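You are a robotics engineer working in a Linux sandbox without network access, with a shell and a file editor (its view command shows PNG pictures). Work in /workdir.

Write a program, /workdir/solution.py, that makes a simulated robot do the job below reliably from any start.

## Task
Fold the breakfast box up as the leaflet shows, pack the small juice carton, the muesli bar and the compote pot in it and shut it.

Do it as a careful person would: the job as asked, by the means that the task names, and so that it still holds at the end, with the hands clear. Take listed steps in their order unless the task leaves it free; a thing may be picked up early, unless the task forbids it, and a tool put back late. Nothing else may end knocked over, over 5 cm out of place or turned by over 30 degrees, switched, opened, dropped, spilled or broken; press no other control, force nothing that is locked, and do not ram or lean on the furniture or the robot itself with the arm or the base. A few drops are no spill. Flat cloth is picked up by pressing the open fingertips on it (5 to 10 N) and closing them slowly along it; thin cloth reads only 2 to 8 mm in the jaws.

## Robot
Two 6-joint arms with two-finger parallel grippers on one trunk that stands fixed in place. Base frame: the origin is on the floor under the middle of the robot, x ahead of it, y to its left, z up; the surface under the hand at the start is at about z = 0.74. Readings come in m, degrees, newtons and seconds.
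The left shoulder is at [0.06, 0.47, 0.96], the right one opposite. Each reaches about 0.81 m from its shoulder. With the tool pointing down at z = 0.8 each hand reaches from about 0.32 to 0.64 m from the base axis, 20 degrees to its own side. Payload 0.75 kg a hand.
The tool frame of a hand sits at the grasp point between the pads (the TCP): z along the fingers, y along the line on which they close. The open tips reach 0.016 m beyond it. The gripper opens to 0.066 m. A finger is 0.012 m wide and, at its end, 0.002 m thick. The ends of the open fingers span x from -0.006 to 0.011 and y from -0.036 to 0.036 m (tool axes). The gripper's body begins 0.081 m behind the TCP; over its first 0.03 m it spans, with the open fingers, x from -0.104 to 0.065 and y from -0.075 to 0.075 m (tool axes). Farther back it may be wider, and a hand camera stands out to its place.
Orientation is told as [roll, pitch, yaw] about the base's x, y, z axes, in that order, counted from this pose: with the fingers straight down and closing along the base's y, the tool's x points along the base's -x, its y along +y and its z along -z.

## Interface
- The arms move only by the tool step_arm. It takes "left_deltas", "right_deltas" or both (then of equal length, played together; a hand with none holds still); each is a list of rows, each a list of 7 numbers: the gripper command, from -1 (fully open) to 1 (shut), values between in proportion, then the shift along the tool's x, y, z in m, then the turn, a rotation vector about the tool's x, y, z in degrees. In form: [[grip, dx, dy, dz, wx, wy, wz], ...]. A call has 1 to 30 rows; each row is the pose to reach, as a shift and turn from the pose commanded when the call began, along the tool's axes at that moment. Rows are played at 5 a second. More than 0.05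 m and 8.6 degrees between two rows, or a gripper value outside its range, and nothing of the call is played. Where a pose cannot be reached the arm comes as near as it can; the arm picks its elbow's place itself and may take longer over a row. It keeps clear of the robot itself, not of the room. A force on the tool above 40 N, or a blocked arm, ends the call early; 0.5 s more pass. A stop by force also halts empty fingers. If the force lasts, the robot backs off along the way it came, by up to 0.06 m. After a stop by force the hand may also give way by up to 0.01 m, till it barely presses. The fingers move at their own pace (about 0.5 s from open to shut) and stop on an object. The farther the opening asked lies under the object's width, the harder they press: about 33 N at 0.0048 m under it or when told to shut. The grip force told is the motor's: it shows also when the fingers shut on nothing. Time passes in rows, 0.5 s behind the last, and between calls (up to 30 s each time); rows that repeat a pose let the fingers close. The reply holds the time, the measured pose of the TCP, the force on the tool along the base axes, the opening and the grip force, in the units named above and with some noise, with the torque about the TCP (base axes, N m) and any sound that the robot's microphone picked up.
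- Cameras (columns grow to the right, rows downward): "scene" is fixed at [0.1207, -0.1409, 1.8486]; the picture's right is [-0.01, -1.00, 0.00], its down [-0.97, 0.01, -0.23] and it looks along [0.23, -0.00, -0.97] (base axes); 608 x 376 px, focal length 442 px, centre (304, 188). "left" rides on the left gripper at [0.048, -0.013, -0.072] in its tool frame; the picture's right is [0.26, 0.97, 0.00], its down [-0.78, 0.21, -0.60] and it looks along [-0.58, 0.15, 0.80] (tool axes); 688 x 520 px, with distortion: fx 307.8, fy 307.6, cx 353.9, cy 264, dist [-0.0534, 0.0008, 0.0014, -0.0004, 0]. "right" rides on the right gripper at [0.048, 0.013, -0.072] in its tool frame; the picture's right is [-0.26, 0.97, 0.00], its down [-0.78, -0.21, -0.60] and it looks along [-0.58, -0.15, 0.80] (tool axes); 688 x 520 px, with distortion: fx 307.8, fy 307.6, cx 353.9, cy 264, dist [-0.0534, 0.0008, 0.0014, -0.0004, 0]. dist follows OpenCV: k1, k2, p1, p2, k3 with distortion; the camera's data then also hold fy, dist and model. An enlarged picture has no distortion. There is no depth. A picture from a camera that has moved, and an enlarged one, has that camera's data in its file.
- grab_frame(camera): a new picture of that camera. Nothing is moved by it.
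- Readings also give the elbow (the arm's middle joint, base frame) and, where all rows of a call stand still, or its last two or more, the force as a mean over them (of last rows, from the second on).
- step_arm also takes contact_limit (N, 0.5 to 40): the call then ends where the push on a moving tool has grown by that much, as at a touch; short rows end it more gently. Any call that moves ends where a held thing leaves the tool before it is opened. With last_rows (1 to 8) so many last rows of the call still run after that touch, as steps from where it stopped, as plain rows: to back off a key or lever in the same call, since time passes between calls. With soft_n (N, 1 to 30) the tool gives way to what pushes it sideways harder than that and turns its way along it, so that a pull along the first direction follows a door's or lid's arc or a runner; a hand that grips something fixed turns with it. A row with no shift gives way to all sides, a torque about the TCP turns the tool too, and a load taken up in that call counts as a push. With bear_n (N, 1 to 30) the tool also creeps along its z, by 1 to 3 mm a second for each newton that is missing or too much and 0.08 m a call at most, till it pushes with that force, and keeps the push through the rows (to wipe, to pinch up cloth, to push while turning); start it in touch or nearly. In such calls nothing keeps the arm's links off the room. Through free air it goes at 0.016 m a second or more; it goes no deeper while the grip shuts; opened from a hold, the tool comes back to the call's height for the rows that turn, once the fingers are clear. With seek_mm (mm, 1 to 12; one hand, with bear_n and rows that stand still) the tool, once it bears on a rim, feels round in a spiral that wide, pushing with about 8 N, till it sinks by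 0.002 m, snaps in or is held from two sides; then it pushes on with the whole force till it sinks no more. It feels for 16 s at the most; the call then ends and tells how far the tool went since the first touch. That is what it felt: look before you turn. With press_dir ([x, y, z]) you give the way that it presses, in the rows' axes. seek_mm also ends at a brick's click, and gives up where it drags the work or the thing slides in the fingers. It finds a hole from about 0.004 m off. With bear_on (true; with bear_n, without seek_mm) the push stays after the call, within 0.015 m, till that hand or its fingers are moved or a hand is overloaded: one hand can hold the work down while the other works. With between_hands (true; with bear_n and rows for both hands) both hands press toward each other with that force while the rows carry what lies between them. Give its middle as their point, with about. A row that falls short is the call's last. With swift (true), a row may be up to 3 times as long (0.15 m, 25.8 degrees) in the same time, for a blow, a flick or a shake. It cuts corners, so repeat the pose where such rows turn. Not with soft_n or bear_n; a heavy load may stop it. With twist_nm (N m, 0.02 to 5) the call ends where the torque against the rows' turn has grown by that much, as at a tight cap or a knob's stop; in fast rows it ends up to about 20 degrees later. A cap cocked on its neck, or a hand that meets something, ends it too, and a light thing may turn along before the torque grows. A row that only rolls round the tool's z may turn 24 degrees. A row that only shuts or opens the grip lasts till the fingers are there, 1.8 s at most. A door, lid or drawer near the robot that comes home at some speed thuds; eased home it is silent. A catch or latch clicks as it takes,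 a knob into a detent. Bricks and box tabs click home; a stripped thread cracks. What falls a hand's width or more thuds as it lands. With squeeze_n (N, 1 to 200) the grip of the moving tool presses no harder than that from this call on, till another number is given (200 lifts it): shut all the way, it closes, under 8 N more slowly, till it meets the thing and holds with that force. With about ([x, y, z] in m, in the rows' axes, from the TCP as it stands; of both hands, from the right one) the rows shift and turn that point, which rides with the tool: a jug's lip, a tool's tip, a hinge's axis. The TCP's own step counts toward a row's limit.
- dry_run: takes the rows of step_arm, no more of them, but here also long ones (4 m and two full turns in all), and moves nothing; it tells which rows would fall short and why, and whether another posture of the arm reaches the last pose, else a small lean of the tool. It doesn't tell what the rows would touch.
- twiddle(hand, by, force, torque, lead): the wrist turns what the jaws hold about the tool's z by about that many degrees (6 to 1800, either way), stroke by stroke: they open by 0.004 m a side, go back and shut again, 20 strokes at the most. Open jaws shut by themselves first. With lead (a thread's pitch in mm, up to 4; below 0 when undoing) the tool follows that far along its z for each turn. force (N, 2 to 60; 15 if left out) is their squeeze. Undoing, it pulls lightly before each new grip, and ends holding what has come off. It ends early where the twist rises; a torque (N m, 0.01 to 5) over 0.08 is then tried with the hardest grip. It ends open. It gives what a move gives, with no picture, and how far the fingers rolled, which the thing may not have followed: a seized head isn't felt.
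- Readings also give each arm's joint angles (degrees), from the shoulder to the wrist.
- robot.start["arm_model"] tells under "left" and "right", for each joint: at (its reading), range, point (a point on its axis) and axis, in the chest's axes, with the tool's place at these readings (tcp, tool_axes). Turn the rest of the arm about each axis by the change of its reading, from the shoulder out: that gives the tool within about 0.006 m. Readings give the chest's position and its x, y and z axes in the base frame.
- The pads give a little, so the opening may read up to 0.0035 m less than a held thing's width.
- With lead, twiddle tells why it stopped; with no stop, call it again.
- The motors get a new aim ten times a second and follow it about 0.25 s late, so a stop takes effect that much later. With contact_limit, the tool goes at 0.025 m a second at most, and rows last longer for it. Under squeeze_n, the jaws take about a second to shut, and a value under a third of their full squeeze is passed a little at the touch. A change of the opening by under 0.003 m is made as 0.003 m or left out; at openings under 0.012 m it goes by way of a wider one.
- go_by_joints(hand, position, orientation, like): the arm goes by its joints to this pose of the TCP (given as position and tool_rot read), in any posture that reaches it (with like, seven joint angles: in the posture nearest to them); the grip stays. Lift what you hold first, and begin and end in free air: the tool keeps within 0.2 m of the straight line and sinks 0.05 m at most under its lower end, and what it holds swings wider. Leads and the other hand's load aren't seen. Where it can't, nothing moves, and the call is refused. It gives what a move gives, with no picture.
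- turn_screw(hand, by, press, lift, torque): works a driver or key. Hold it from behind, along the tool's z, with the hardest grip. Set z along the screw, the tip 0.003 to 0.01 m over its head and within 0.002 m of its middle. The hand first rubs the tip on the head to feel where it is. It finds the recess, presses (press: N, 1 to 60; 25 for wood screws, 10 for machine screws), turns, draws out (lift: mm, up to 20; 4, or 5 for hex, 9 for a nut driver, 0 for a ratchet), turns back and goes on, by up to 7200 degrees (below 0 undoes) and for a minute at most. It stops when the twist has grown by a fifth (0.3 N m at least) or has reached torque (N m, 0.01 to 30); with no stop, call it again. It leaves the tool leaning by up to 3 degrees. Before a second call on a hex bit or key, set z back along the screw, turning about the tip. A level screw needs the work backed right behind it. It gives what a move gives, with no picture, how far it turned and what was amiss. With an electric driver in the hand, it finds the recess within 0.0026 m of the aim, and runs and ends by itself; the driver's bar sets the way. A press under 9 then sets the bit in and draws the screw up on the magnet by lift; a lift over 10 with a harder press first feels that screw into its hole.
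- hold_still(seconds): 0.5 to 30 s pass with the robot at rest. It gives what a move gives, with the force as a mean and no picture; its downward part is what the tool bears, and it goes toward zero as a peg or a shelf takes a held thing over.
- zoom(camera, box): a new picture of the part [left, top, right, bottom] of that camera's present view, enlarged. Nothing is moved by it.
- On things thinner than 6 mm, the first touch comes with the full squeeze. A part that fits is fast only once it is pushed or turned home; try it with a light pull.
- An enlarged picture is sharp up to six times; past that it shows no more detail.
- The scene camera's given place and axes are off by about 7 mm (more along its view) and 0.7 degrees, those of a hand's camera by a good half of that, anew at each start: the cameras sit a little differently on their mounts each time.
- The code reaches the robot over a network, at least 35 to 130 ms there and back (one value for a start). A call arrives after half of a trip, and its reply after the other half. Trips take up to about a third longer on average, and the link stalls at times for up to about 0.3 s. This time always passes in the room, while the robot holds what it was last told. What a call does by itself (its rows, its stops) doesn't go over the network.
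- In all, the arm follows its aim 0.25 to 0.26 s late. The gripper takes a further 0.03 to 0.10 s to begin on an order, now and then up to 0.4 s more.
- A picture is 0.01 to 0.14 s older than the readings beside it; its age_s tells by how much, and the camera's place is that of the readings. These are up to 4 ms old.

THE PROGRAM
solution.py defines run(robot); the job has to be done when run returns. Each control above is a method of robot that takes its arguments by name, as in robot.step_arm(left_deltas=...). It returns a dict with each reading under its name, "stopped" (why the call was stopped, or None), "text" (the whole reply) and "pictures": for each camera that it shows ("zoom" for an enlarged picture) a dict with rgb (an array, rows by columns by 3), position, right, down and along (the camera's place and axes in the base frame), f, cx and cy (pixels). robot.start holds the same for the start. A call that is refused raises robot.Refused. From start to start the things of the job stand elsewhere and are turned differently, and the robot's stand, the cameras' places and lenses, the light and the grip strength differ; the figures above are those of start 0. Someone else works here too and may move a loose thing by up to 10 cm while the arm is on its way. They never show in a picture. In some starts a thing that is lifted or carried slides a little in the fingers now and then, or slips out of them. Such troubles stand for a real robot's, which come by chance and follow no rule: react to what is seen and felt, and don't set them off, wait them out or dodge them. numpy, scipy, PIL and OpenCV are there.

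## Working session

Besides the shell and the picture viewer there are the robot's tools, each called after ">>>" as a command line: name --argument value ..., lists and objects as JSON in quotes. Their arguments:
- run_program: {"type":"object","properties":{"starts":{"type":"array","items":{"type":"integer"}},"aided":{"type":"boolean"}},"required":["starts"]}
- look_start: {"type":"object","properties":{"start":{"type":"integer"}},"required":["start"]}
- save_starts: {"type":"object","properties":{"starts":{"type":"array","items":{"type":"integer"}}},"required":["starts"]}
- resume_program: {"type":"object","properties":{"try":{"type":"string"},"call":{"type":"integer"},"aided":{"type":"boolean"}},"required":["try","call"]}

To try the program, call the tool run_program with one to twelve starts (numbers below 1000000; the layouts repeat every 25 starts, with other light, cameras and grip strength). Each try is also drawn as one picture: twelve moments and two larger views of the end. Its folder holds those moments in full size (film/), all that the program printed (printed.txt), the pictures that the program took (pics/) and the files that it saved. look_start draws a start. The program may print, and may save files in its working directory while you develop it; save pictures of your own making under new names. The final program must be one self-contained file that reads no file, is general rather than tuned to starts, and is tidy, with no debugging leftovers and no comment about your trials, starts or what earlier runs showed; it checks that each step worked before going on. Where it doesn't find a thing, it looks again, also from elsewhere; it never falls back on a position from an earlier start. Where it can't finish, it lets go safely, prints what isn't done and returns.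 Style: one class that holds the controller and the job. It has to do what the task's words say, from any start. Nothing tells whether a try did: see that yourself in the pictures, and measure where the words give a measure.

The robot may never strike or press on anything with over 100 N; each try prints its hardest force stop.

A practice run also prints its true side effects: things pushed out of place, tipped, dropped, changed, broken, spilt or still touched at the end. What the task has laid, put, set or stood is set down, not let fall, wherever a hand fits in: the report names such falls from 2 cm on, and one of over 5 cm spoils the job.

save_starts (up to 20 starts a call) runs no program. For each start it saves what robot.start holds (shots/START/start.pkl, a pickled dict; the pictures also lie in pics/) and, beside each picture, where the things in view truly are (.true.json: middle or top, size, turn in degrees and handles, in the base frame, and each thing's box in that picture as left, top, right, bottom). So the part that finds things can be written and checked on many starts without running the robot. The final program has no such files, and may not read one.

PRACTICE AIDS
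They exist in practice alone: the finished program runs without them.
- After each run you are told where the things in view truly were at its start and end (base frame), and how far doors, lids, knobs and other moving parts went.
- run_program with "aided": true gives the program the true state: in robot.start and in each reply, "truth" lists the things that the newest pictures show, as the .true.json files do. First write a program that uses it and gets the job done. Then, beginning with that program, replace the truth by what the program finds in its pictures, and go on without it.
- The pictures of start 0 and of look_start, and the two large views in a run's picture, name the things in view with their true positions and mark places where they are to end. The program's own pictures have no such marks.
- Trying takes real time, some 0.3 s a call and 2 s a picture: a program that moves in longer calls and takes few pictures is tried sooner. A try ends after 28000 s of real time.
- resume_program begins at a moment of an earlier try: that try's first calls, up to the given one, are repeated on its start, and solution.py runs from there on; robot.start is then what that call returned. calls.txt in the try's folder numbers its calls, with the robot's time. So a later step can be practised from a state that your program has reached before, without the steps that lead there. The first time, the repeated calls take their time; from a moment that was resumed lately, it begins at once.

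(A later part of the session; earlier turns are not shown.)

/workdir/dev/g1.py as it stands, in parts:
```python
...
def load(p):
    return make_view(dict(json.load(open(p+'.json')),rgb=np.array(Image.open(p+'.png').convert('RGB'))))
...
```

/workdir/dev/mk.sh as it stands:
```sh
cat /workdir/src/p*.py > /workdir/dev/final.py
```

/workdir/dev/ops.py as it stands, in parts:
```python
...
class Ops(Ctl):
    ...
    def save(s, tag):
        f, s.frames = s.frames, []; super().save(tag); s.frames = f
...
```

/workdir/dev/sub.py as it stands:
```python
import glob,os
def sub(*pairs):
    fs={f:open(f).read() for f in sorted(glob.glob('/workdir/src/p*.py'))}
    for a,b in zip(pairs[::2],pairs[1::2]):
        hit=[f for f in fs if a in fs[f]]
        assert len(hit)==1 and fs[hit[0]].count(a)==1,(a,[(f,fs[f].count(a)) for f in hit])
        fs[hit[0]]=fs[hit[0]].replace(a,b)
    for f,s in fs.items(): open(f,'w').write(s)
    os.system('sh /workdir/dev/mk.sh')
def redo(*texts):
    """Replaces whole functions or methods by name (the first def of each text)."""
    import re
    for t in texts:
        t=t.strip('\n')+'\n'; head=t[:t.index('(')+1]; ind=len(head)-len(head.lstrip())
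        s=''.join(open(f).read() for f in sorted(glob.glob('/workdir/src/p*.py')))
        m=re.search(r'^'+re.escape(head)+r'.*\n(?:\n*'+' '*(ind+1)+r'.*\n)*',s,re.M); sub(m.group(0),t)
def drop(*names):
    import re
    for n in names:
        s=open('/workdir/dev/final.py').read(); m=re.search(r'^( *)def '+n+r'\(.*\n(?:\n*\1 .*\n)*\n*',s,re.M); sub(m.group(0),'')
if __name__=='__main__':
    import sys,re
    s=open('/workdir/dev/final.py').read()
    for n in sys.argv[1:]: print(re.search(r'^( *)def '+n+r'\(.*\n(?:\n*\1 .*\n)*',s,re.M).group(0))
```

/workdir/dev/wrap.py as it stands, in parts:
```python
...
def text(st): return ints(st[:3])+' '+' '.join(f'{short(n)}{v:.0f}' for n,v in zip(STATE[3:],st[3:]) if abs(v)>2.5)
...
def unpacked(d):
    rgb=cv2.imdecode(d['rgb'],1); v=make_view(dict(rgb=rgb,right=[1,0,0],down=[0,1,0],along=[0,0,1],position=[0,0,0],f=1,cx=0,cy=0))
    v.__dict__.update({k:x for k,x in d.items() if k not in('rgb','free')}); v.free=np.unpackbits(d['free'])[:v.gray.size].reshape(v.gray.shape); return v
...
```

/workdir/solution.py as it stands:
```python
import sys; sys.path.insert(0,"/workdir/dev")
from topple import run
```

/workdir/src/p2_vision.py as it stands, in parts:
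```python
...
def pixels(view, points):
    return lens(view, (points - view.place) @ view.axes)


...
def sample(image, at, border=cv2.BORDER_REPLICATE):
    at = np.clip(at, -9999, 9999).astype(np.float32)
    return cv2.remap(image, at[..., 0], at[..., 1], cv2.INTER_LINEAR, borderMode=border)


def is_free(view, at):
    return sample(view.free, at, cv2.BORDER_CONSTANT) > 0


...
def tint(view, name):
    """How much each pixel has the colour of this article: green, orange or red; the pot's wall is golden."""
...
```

View /workdir/dev/a.png

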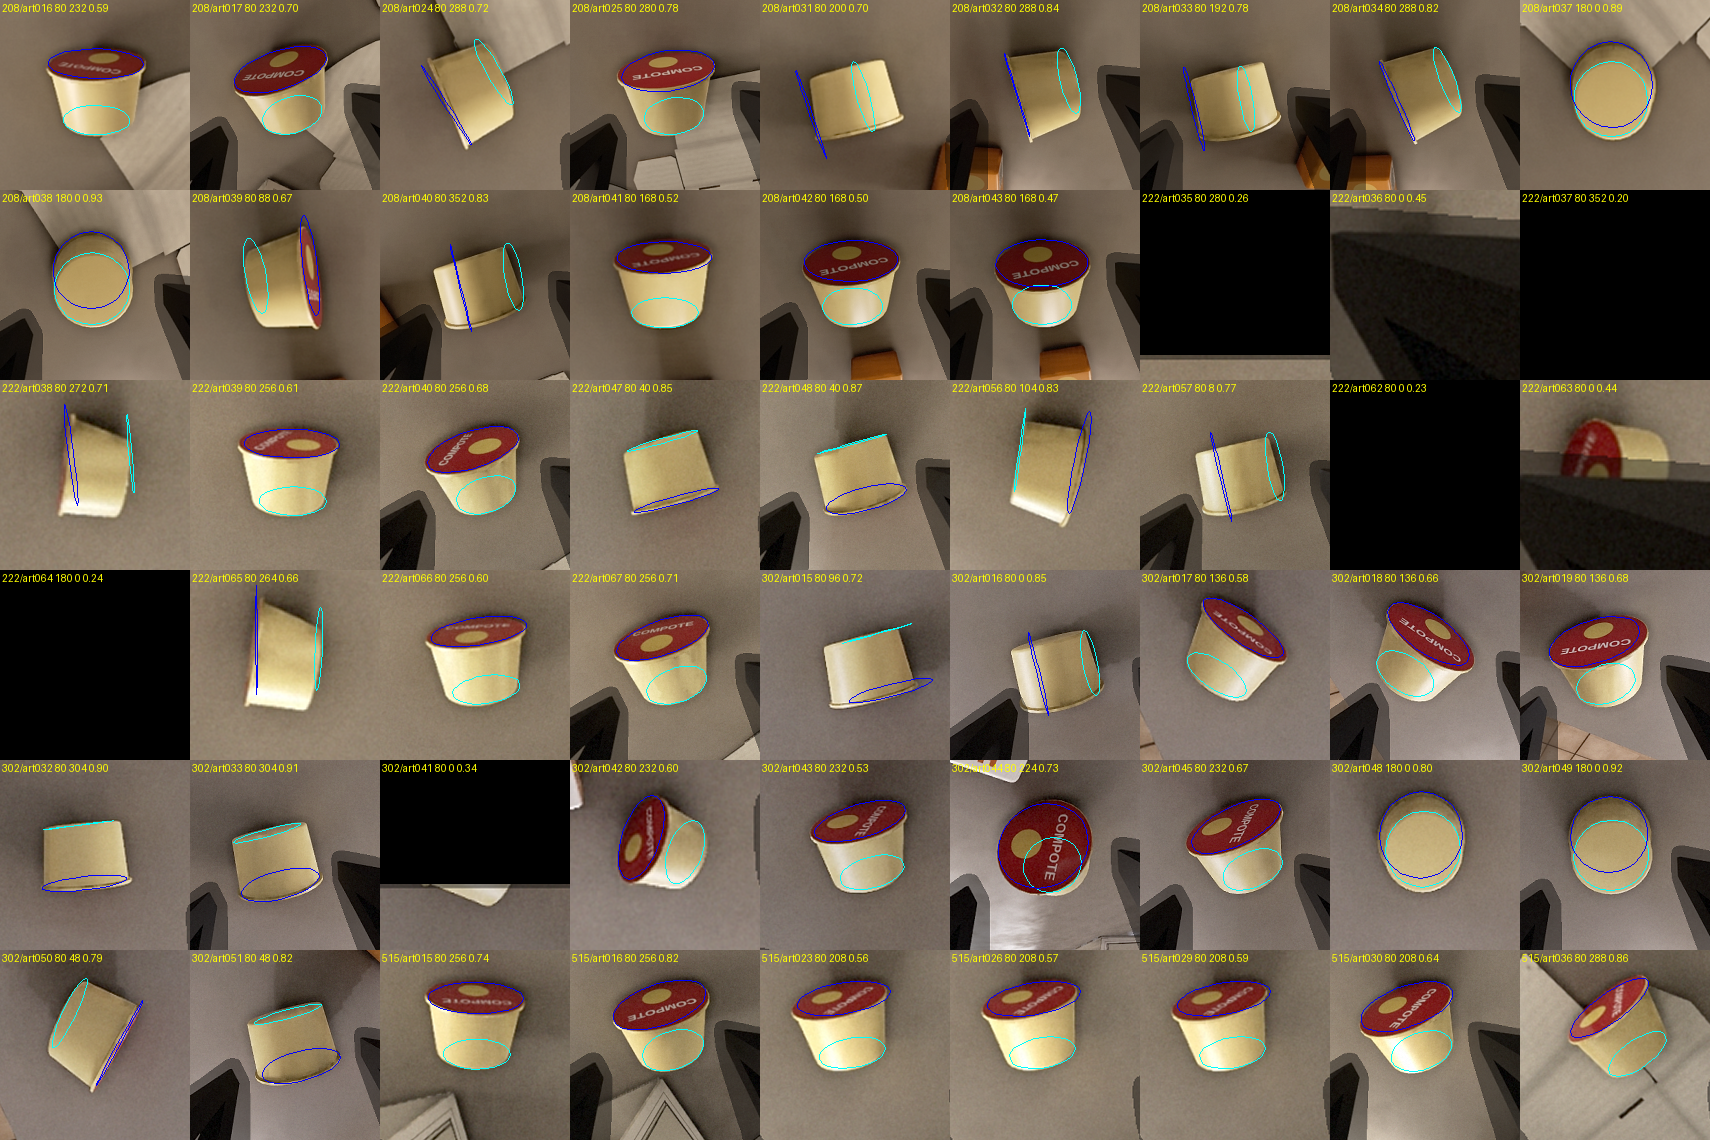

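```bash
cd /workdir; ls dev; python dev/sub.py tint find_pot_outline find_article pot_rings
```

```text
__pycache__
a.png
av.py
b.png
b1.png
b2.png
b3.png
base.py
cal1.pkl
cal1.py
cal2.py
ctl.py
cv.py
dry.py
dry2.py
dry3.py
ea.py
eb.py
ends.py
ends0.png
ep.py
et.py
et2.py
ev.py
fake.py
fb.py
final.py
final_073.py
final_078.py
final_079.py
final_080.py
final_081.py
final_082.py
final_083.py
final_085.py
final_092.py
fr.py
fr2.py
fr3.py
fr4.py
g1.py
g2.py
geo.py
inhand.py
last.sh
lay.py
lg.sh
lidobs.py
low.py
m0.png
m1.png
m2.png
mk.sh
mont.py
montage.py
mv.py
ops.py
ortho.py
ov.py
pc.py
potclear.py
potpics.py
pq.py
ps.py
rect0.py
show.py
sm.py
solution_wrapper.py
sub.py
t1.py
t2.py
t3.py
t4.py
t409.py
t5.py
t6.py
tk.py
tk2.py
tk3.py
topple.py
v1.py
v2.py
vis.py
vp.py
wrap.py
def tint(view, name):
    """How much each pixel has the colour of this article: green, orange or red; the pot's wall is golden."""
    usable = view.rgb[view.free > 0]
    pale = usable[(np.ptp(usable, axis=1) < 0.42 * usable.max(1)) & (usable.sum(1) >= np.median(usable.sum(1)))]
    white = np.median(pale, 0) + 1 if len(pale) else np.ones(3)
    red, green, blue = np.moveaxis(cv2.GaussianBlur(view.rgb, (0, 0), 0.6) * (white.mean() / white), -1, 0)
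    if name == "bar":
        return np.clip((green - np.maximum(red, blue)) / (green + 12) / 0.08 - 0.5, 0, 1).astype(np.float32)
    hue = (green - blue) / np.maximum(red - blue, 1)
    hue = np.where(view.rgb[..., 0] > 225, np.minimum(hue, 0.6), hue)  # orange that is lit too brightly looks yellow
    if name == "pot":
        fits = np.interp(hue, [0.1, 0.22], [1, 0]) * np.interp((red - green) / (red + 12), [0.18, 0.3], [0, 1])
    elif name == "pot wall":
        fits = np.interp(hue, [0.52, 0.64], [0, 1]) * np.interp((red - blue) / (red + 12), [0.16, 0.26], [0, 1])
    else:
        fits = (np.interp(hue, [0.1, 0.22, 0.62, 0.76], [0, 1, 1, 0])
                * np.interp((red - blue) / (red + 12), [0.3, 0.45], [0, 1]))
    return fits.astype(np.float32)

def find_pot_outline(view, low, high, cell):
    """The best match between these corners for the whole pot: on its foot, on its side or on its lid."""
    height, rim = 0.025, int(75 / cell)
    xs, ys = (np.arange(-rim, (b - a) * 1000 / cell + rim) * cell / 1000 + a for a, b in zip(low, high))
    at = plane_pixels(view, xs, ys, TABLE + height)
    red, golden = (sample(tint(view, part), at) * is_free(view, at) for part in ("pot", "pot wall"))

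    def area(points, eye):
        flat = eye[:2] + (points - eye)[:, :2] * (height - eye[2]) / (points - eye)[:, 2:]
        hull = cv2.convexHull(np.round(flat * 1000 / cell + rim).astype(np.int32))
        return cv2.fillConvexPoly(np.zeros((2 * rim + 1,) * 2, np.float32), hull, 1)

    def match(tilt, yaw, middle):
        (foot, top), eye = pot_rings(tilt, yaw), view.place - np.r_[middle, TABLE]
        whole = area(np.r_[foot, top], eye)
        lid = area(top, eye) * ((eye - top[0]) @ (top - foot).mean(0) > 0)
        around = cv2.dilate(whole, np.ones((int(20 / cell) | 1,) * 2)) - whole
        scores = cv2.filter2D(red, -1, lid - around) + cv2.filter2D(golden, -1, whole - 0.5 * lid - around)
        _, score, _, (column, row) = cv2.minMaxLoc(scores[rim:-rim, rim:-rim] / whole.sum())
        return SimpleNamespace(place=np.array([xs[column + rim], ys[row + rim]]), yaw=yaw, tilt=tilt, score=score)

    best = match(0, 0, np.add(low, high) / 2)
    for step in (45, 8):
        attitudes = [(0, 0), (180, 0), *product([POT_ON_SIDE], range(0, 360, step))]
        best = max([match(*attitude, best.place) for attitude in attitudes], key=lambda found: found.score)
    return best

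def find_article(view, name, low, high, cell):
    """The best match for an article with its middle between these corners, on a grid of this many mm."""
    if name == "pot" and (fallen := find_pot_outline(view, low, high, cell)).tilt and fallen.score > 0.58:
        return fallen
    height, rim = GOODS[name][2], int(110 / cell)
    xs, ys = (np.arange(-rim, (b - a) * 1000 / cell + rim) * cell / 1000 + a for a, b in zip(low, high))
    at = plane_pixels(view, xs, ys, TABLE + height / 1000)
    free = is_free(view, at).astype(np.float32)
    colour, red = sample(tint(view, name), at) * free, sample(view.rgb[..., 0], at) * free
    bright = np.clip(red / (cv2.dilate(cv2.blur(red, (int(15 / cell),) * 2), np.ones((rim, rim))) + 1) * 2.5 - 1, 0, 1)
    if name != "juice":
        disc = cv2.getStructuringElement(cv2.MORPH_ELLIPSE, (int(24 / cell) | 1,) * 2)
        colour = cv2.morphologyEx(colour, cv2.MORPH_CLOSE, disc)

    def match(yaw, middle):
        foot = (view.place[:2] - middle) * height / (view.place[2] - TABLE)
        coloured, lit = article_patterns(name, yaw, foot, cell)
        scores = cv2.filter2D(colour, -1, coloured)
        if name == "juice":
            scores *= 0.6 + 0.8 * cv2.filter2D(bright, -1, lit)
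        _, score, _, (column, row) = cv2.minMaxLoc(scores[rim:-rim, rim:-rim])
        return SimpleNamespace(place=np.array([xs[column + rim], ys[row + rim]]), yaw=yaw, tilt=0, score=score)

    best = match(0, np.add(low, high) / 2)
    if name != "pot":
        for turns in (np.arange(0, 360, 20), np.arange(0, 360, 15), np.arange(-9, 10, 3), (-1.5, 0, 1.5)):
            best = max([match(best.yaw + angle, best.place) for angle in turns], key=lambda found: found.score)
    return best

def pot_rings(tilt, yaw):
    """Points (m) around the foot and the rim of a pot that rests at height 0, its lid tilted toward this heading."""
    ring = about(2, np.arange(0, 360, 15))[:, :, 0]
    rings = np.array([22 * ring - 17.5 * UP, 28 * ring + 17.5 * UP]) @ (about(2, yaw) @ about(1, tilt)).T
    return (rings - rings[..., 2].min() * UP) / 1000
```

```bash
cd /workdir; cp dev/final_092.py solution.py; cat dev/vp.py dev/ep.py dev/topple.py; python dev/sub.py pick_up lift stand_up grasp_for park
```

```text
import sys,glob,pickle
from wrap import *
from PIL import Image,ImageDraw
from multiprocessing import Pool
cv2.setNumThreads(1)
def one(f):
    d=pickle.load(open(f,'rb')); T=d['truth']
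    if d['name']!='pot' or not T or T['tilt']<20 or d['view']['camera']=='scene': return
    v=unpacked(d['view']); r=find_pot_outline(v,*d['args']); P=np.array(T['centre']); c=pixels(v,P); h=v.focal[0]*0.065/np.linalg.norm(v.place-P); S=190
    im=Image.fromarray(np.uint8(255*(v.rgb/255)**0.7*(0.6+0.4*v.free[...,None]))).transform((S,S),Image.EXTENT,(c[0]-h,c[1]-h,c[0]+h,c[1]+h),Image.BICUBIC); D=ImageDraw.Draw(im)
    for ring,col in zip(pot_rings(r.tilt,r.yaw),('cyan','blue')):
        q=(pixels(v,ring+np.r_[r.place,TABLE])-c+h+.5)*S/2/h; D.line([tuple(x) for x in q]+[tuple(q[0])],fill=col)
    D.text((2,2),f"{f.split('start')[1][:-3]} {r.tilt} {r.yaw} {r.score:.2f}",fill='yellow'); return im
if __name__=='__main__':
    ims=[i for i in Pool(2).map(one,sorted(glob.glob(f'/workdir/runs/{sys.argv[1]}/art*.pk')),4) if i][:54]
    o=Image.new('RGB',(190*9,190*-(-len(ims)//9)))
    for i,t in enumerate(ims): o.paste(t,(i%9*190,i//9*190))
    o.save('a.png')
import sys,glob,pickle,time,json
from wrap import *
from multiprocessing import Pool
cv2.setNumThreads(1)
def one(f):
    d=pickle.load(open(f,'rb'))
    if d['name']!='pot' or d['args'][0][0]<0: return
    v=unpacked(d['view']); t=time.time(); r=find_pot_outline(v,*d['args']); t=time.time()-t; T=d['truth']
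    e=np.linalg.norm(r.place-T['centre'][:2])*1000 if T else -1
    return f[14:],v.camera,round(d['result'].score,2),r.tilt,r.yaw,round(r.score,2),round(e),T and T['tilt'],round(t,1)
if __name__=='__main__':
    fs=[f for g in sys.argv[1:] for f in sorted(glob.glob(f'/workdir/runs/{g}/art*.pk'))]
    R=[r for r in Pool(2).map(one,fs,8) if r]
    print(len(R),'upright right:',np.percentile([r[5] for r in R if r[3]==0 and r[6]<25],[0,5,50,100]),'time',max(r[-1] for r in R))
    for r in sorted((r for r in R if r[3]),key=lambda r:-r[5])[:25]: print(*r)
"""Practice: lay the pot on its side (or lid) on purpose, then let clear_goods recover."""
from wrap import *
class T(Dev):
    force=0
    def grasp_for(s,h,n,a,slant=0): return super().grasp_for(h,n,a,s.force if s.force and (slant or not a.tilt) else slant)
    def article(s,view,name,*a):
        r=super().article(view,name,*a)
        if r.tilt: s.log('A   fallen',r.tilt,r.yaw)
        return r
    def tip(s,sign):
        s.force=40*sign
        try: h,pot=s.lift('pot')
        finally: s.force=0
        tip,axes=s.grasp; yaw=pot.yaw if pot.tilt else angle_of(*-axes[:2,2]); heading=about(2,yaw)
        swing=40*sign+angle_of(-axes[2,2],-axes[:,2]@heading[:,0])
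        before,after=(pot_rings(t,yaw).mean((0,1))+np.r_[pot.place,TABLE] for t in (pot.tilt,pot.tilt-swing))
        R=turn(-swing*heading[:,1]); level=(after+R@(tip-before))[2]; top=s.aim(h)[0][2]
        for _ in range(300):
            place=s.rng.uniform((0.33,-0.47),(0.62,-0.2)); turned=about(2,s.rng.uniform(-170,170))@R@axes
            if min(np.linalg.norm(place-a.place) for a in s.goods.values())<0.1 or place[1]<s.table_ends['right'][:,1].max()+0.07: continue
            rows=s.route(h,(np.r_[place,top],turned,None),(np.r_[place,level+0.004],None,None),step=15)
            if s.reaches(h,*rows,(rows[-1][0],turned,OPEN)) and min(clearance(r[0],r[1],OPEN,s.obstacles(h)) for r in rows)>5: break
        s.play({h:rows}); s.let_go(h,OPEN,80); s.rest(h); return True
    def state(s,tag):
        s.look('scene'); t=s.true[N['pot']]; s.log('P',tag,t['centre'],t['tilt']); print(tag,t['centre'],t['tilt'])
def run(robot):
    k=int(os.path.basename(os.getcwd()).split('start')[-1]); s=T(robot); s.until=4; s.max_tries=4; s.rng=np.random.default_rng(k)
    try:
        for st in s.steps(): s.attempt(*st[1:])
        s.state('cleared')
        for n in range(3):
            s.attempt(s.tip,1)
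            if n==2: s.attempt(s.tip,-1)
            s.state('toppled'); ok=s.attempt(s.clear_goods); s.state(f'after {ok}')
    except Halt: print('halt')
    def pick_up(self, name):
        """Lifts an article the right way up and tells which hand holds it."""
        for _ in range(5):
            hand, article = self.lift(name)
            if not article.tilt:
                return hand
            self.stand_up(hand, article)
        raise RuntimeError(f"the {name} does not stay on its foot")

    def lift(self, name):
        """Lifts an article over the other goods with the hand on its side. Tells that hand and how the article lay."""
        if name not in self.goods and not self.look_around():
            raise RuntimeError(f"the {name} is not in sight")
        hand = "left" if self.goods[name].place[1] > 0.02 else "right"
        article = self.goods.pop(name)
        tip, axes, gap = self.grasp_for(hand, name, article)
        for above in (130, 30, 30, 30):
            self.goods[name] = article
            back = (above + GOODS[name][2] - GRASP_HEIGHT[name]) / 1000
            self.go_to_look(hand, tip + back * axes[:, 2] / axes[2, 2], axes)
            del self.goods[name]
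            seen = find_article(self.look(hand), name, article.place - 0.12, article.place + 0.12, 1.5)
            moved = np.linalg.norm(seen.place - article.place)
            if seen.score > 0.35:
                article = seen
                tip, axes, gap = self.grasp_for(hand, name, article)
            elif seen.score < 0.12 or moved > 0.02:
                raise RuntimeError(f"the {name} is not where it was seen")
            if above < 100 and moved < 0.008:
                break
        if article.tilt:
            tip, axes, gap = self.grasp_for(hand, name, article, slant=40)
            self.go_to_look(hand, tip + 0.09 * axes[:, 2] / axes[2, 2], axes)
        self.travel(hand, tip + (back - 0.015) * axes[:, 2] / axes[2, 2], axes, gap)
        self.settle(hand)
        self.move(hand, (tip, axes, gap), step=12)
        self.settle(hand)
        self.grip(hand, 0, squeeze=10)
        self.wait(1)
        self.holds[hand], self.grasp = name, (self.pose(hand)[0], axes)
        for height in (0, 10, 46):
            self.move(hand, (tip + height / 1000 * UP, None, None), step=15)
            if not self.carries(hand):
                raise RuntimeError(f"the {name} is not in the hand")
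        return hand, article

    def stand_up(self, hand, pot):
        """Parks the fallen pot that the hand has lifted, turned toward its foot as far as the hand can slant."""
        (tip, axes), heading = self.grasp, about(2, pot.yaw)
        swing = min(pot.tilt, 40 + angle_of(-axes[2, 2], -axes[:, 2] @ heading[:, 0]))
        before, after = (pot_rings(tilt, pot.yaw).mean((0, 1)) + np.r_[pot.place, TABLE]
                         for tilt in (pot.tilt, pot.tilt - swing))
        righting = turn(-swing * heading[:, 1])
        self.grasp = (after + righting @ (tip - before), righting @ axes)
        self.shift(hand, 30 * UP, step=15)
        self.park(hand)

    def grasp_for(self, hand, name, article, slant=0):
        """A grasp across an article's width, within reach and clear of other things, as near this slant as can be."""
        radial, width = angle_of(*(article.place - shoulder(hand)[:2])), GOODS[name][1]
        yaws = ([(radial + swing, 0) for swing in range(-150, 151, 15)] if name == "pot" and not article.tilt else
                [(article.yaw + flip + skew, skew) for flip in (0, 180) for skew in (0, -10, 10, -20, 20)])
        options = sorted((abs(tilt - slant * cos(yaw - article.yaw)) + 3 * abs(lean) + 2 * abs(skew)
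                          + abs(wrap(yaw - radial)) / 12, yaw, tilt, lean)
                         for (yaw, skew), tilt, lean in product(yaws, range(-50, 51, 10), (0, -8, 8, -16, 16)))
        obstacles, grasps = self.obstacles(hand), []
        obstacles = obstacles[obstacles[:, 2] > TABLE + 0.005]
        for _, yaw, tilt, lean in options:
            axes = about(2, yaw) @ about(0, lean) @ about(1, tilt) @ DOWNWARD
            height = max(18 if article.tilt else GRASP_HEIGHT[name], 4 + np.abs(axes[2, :2]) @ [6, OPEN / 2])
            tip = np.r_[article.place + 0.01 * axes[:2, 2], TABLE + height / 1000]
            farther = tip + 0.008 * about(2, radial)[:, 0]
            if self.reaches(hand, (farther, axes, OPEN), (farther + 0.05 * UP, axes, OPEN), (tip, axes, OPEN)):
                narrow = min(width + 9, OPEN)
                rooms = [clearance(tip, axes, gap, obstacles) for gap in (width, narrow, OPEN)]
                if min(rooms) > 3:
                    return tip, axes, OPEN
                grasps += [(min(rooms), tip, axes, OPEN), (min(rooms[:2]) - 2, tip, axes, narrow)]
                if len(grasps) > 300:
                    break
        if not grasps:
            raise RuntimeError(f"the {name} is out of reach")
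        return max(grasps, key=lambda grasp: min(grasp[0], 2))[1:]

    def park(self, hand):
        """Sets the carried article down beside the work place or, if no such place is in reach, where it was taken."""
        name, (tip, axes), level = self.holds[hand], self.aim(hand), self.grasp[0][2]
        places = sorted(np.multiply(PARKING, [1, -SIDE[hand]]),
                        key=lambda place: -min(self.room_around(place, name), 0.07))
        heading, first_heading = (angle_of(tool[1, 1], -tool[0, 1]) for tool in (axes, self.grasp[1]))
        swings = sorted((wrap(-heading), wrap(180 - heading)), key=abs) + [0, 45, -45, 90, -90]
        for place, swing in product([place for place in places if self.room_around(place, name) > 0.04], swings):
            turned = about(2, heading + swing - first_heading) @ self.grasp[1]
            drawn_in = np.minimum(tip, [max(place[0], 0.5), 1, 2]), axes @ turn(turn_of(axes.T @ turned) / 2), None
            rows = self.route(hand, drawn_in, (np.r_[place, tip[2]], turned, None))
            if self.reaches(hand, *[(np.r_[place, z], turned, OPEN) for z in np.arange(level, tip[2], 0.015)], *rows):
                break
        else:
            place, rows = self.grasp[0][:2], self.detour(hand, self.grasp[0] + 0.05 * UP, self.grasp[1], None)
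        self.trim[hand] = np.zeros(6)
        self.play({hand: rows})
        self.move(hand, (np.r_[place, level + 0.01], None, None), step=15)
        self.settle(hand)
        self.move(hand, (np.r_[place, level + 0.002], None, None), step=5)
        self.let_go(hand, OPEN, 80)
        self.goods[name] = SimpleNamespace(place=place, yaw=angle_of(*self.aim(hand)[1][:2, 1]) + 90, tilt=0)
```

```bash
cd /workdir/dev; cat > vt.py <<'EOF'
import sys,glob,pickle
from wrap import *
from PIL import Image,ImageDraw
from multiprocessing import Pool
cv2.setNumThreads(1)
def one(f):
    d=pickle.load(open(f,'rb')); T=d['truth']
    if d['name']!='pot' or not T or T['tilt']<20 or d['view']['camera']=='scene': return
    v=unpacked(d['view']); P=np.array(T['centre']); c=pixels(v,P); h=v.focal[0]*0.065/np.linalg.norm(v.place-P); S=140
    if d['args'][2]>2: return
    box=(c[0]-h,c[1]-h,c[0]+h,c[1]+h)
    im=Image.fromarray(np.uint8(v.rgb)).transform((S,S),Image.EXTENT,box,Image.BICUBIC)
    t=np.stack([tint(v,'pot'),tint(v,'pot wall'),0.5*(1-v.free)],-1)
    i2=Image.fromarray(np.uint8(255*t)).transform((S,S),Image.EXTENT,box,Image.BICUBIC)
    o=Image.new('RGB',(2*S,S)); o.paste(im,(0,0)); o.paste(i2,(S,0))
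    ImageDraw.Draw(o).text((2,2),f"{f.split('start')[1][:-3]} {T['tilt']:.0f}",fill='yellow'); return o
if __name__=='__main__':
    ims=[i for i in Pool(2).map(one,sorted(glob.glob(f'/workdir/runs/{sys.argv[1]}/art*.pk')),4) if i][:42]
    o=Image.new('RGB',(280*6,140*-(-len(ims)//6)))
    for i,t in enumerate(ims): o.paste(t,(i%6*280,i//6*140))
    o.save('a.png')
EOF
python vt.py '093*'
```

```text
(no output)
```

View /workdir/dev/a.png

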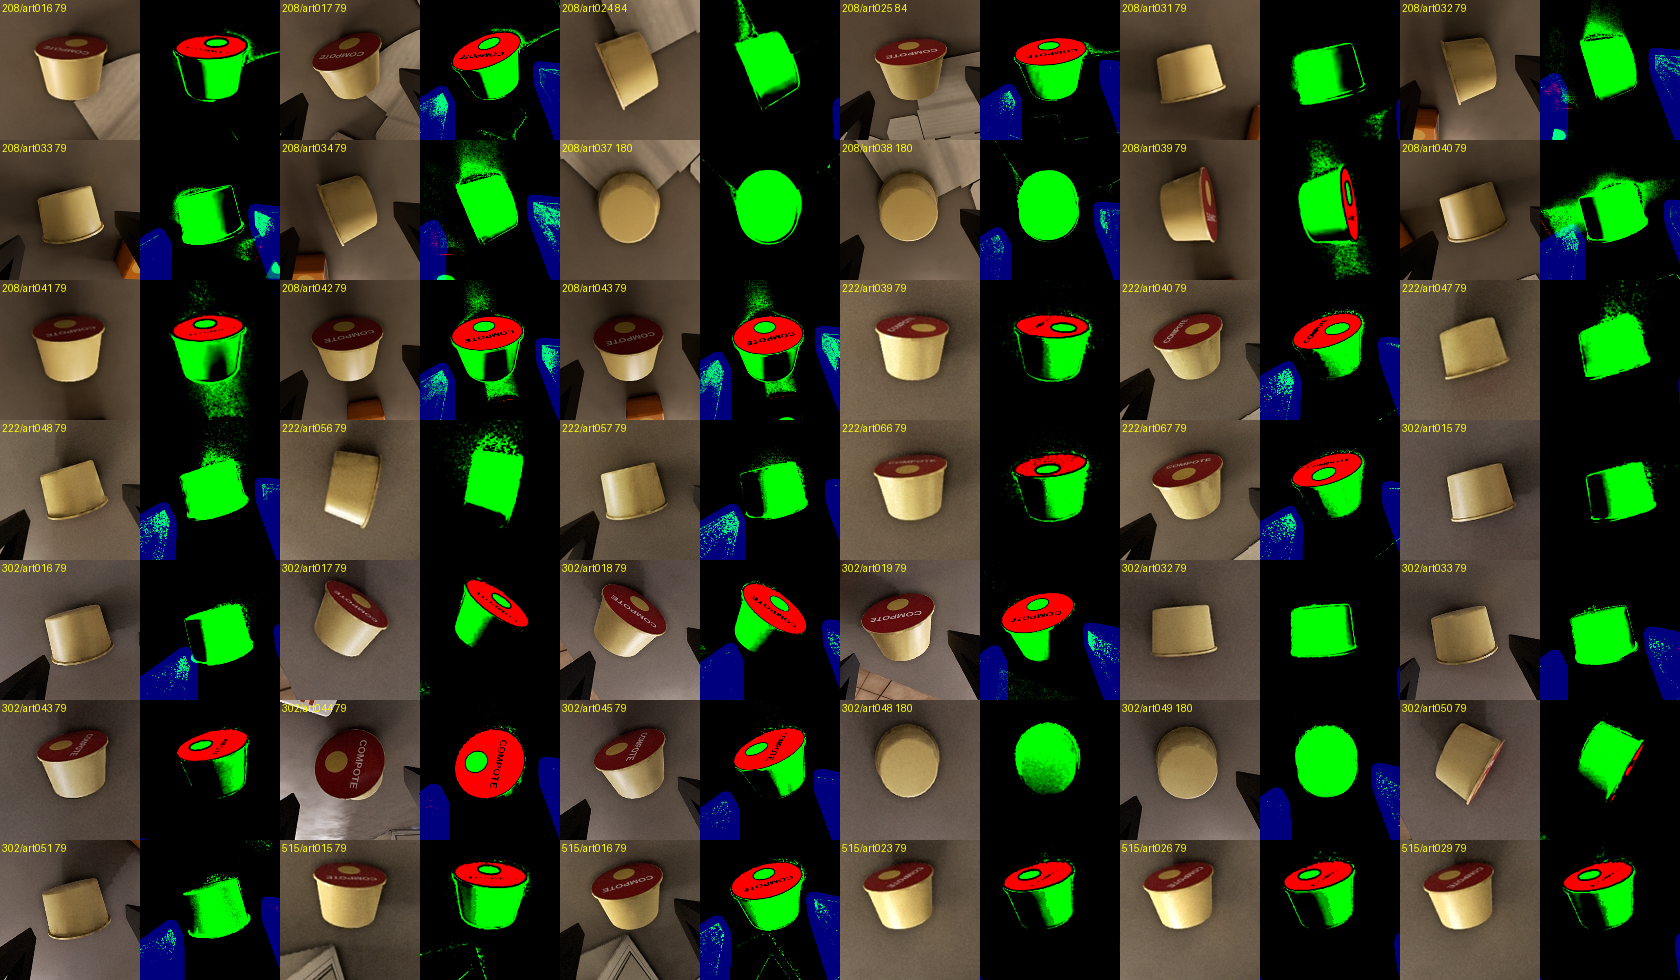

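```bash
cd /workdir/dev; cat > vq.py <<'EOF'
import sys,glob,pickle
from wrap import *
for k in ('208/art016','208/art031','208/art040','222/art039','302/art015','302/art019','515/art023'):
    f=glob.glob('/workdir/runs/093*'+k+'.pk')[0]
    d=pickle.load(open(f,'rb')); T=d['truth']; view=unpacked(d['view']); P=np.array(T['centre']); c=pixels(view,P); h=view.focal[0]*0.045/np.linalg.norm(view.place-P)
    usable = view.rgb[view.free > 0]
    pale = usable[(np.ptp(usable, axis=1) < 0.42 * usable.max(1)) & (usable.sum(1) >= np.median(usable.sum(1)))]
    white = np.median(pale, 0) + 1
    im=cv2.GaussianBlur(view.rgb, (0, 0), 1) * (white.mean() / white)
    print(k,white.round())
    print(' '.join('%d,%d,%d'%tuple(im[int(c[1]+h*0.2),int(c[0]+t*h)]) for t in np.linspace(-1,1,15)))
EOF
python vq.py
```

```text
208/art016 [142. 122.  99.]
83,77,70 81,74,66 79,74,66 68,62,53 200,208,180 211,224,228 187,191,153 170,168,119 151,143,97 135,125,84 121,110,71 130,120,80 110,109,107 123,123,122 134,135,135
208/art031 [103.  84.  66.]
40,38,33 38,37,31 29,26,19 87,80,48 101,95,59 109,103,66 117,111,74 139,137,94 162,166,119 180,193,152 190,206,174 198,216,185 58,56,51 67,66,62 69,68,65
208/art040 [105.  88.  72.]
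39,33,24 43,37,27 46,41,31 42,37,27 188,204,198 177,189,171 146,143,96 119,111,70 83,75,43 77,70,39 74,66,36 65,58,29 53,47,27 54,51,46 61,59,55
222/art039 [151. 133. 112.]
101,95,86 98,93,85 95,91,80 84,80,68 222,245,216 221,240,214 206,215,163 194,200,144 176,173,121 163,159,109 168,164,116 154,147,99 66,62,55 81,78,71 83,79,72
302/art015 [126. 112. 106.]
86,84,80 84,81,75 84,81,73 80,78,71 76,73,60 193,202,174 189,197,170 176,179,133 154,149,97 135,125,78 123,111,67 121,108,65 110,95,55 97,85,54 59,57,55
302/art019 [123. 107.  97.]
88,86,86 84,84,84 113,103,68 107,97,59 135,125,81 162,156,107 173,172,121 195,203,161 216,234,227 213,228,210 86,86,78 102,101,101 101,103,102 30,26,14 22,16,11
515/art023 [133. 117.  97.]
93,91,89 91,88,87 81,79,77 218,237,196 221,250,238 221,250,262 216,221,177 202,201,144 187,181,126 163,155,108 85,82,73 91,89,82 90,88,81 90,88,82 92,89,86
```

```bash
cd /workdir/dev; python - <<'EOF'
from sub import *
sub("""        fits = np.interp(hue, [0.52, 0.64], [0, 1]) * np.interp((red - blue) / (red + 12), [0.16, 0.26], [0, 1])
""","""        yellow = (np.maximum(red, green) - blue) / white.mean()
        fits = np.interp(hue, [0.5, 0.62], [0, 1]) * np.interp(yellow, [0.17, 0.26], [0, 1])
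""",
"""    red, golden = (sample(tint(view, part), at) * is_free(view, at) for part in ("pot", "pot wall"))
""","""    red, golden = (sample(tint(view, part), at) * is_free(view, at) for part in ("pot", "pot wall"))
    light = sample(cv2.GaussianBlur(view.rgb[..., 1], (0, 0), 0.6), at)
    wall_light = cv2.dilate(cv2.erode(light * (golden > 0.9), np.ones((3, 3))), np.ones((int(40 / cell) | 1,) * 2))
    golden = np.maximum(golden, (wall_light > 0) & (light > np.maximum(wall_light, 150)))  # the wall's gloss is white
""")
EOF
python vp.py '093*'; python - <<'EOF'
import pickle,glob
from wrap import *
d=pickle.load(open(glob.glob('/workdir/runs/093*208/art016.pk')[0],'rb')); print(d['truth'],d['args'])
EOF
```

```text
{'name': 'compote pot', 'centre': [0.488, -0.221, 0.766], 'size': [0.058, 0.058, 0.035], 'yaw': -41.0, 'tilt': 79, 'foot_top_z': [0.724, 0.807], 'when': 162} (array([ 0.359, -0.336]), array([ 0.599, -0.096]), 1.5)
```

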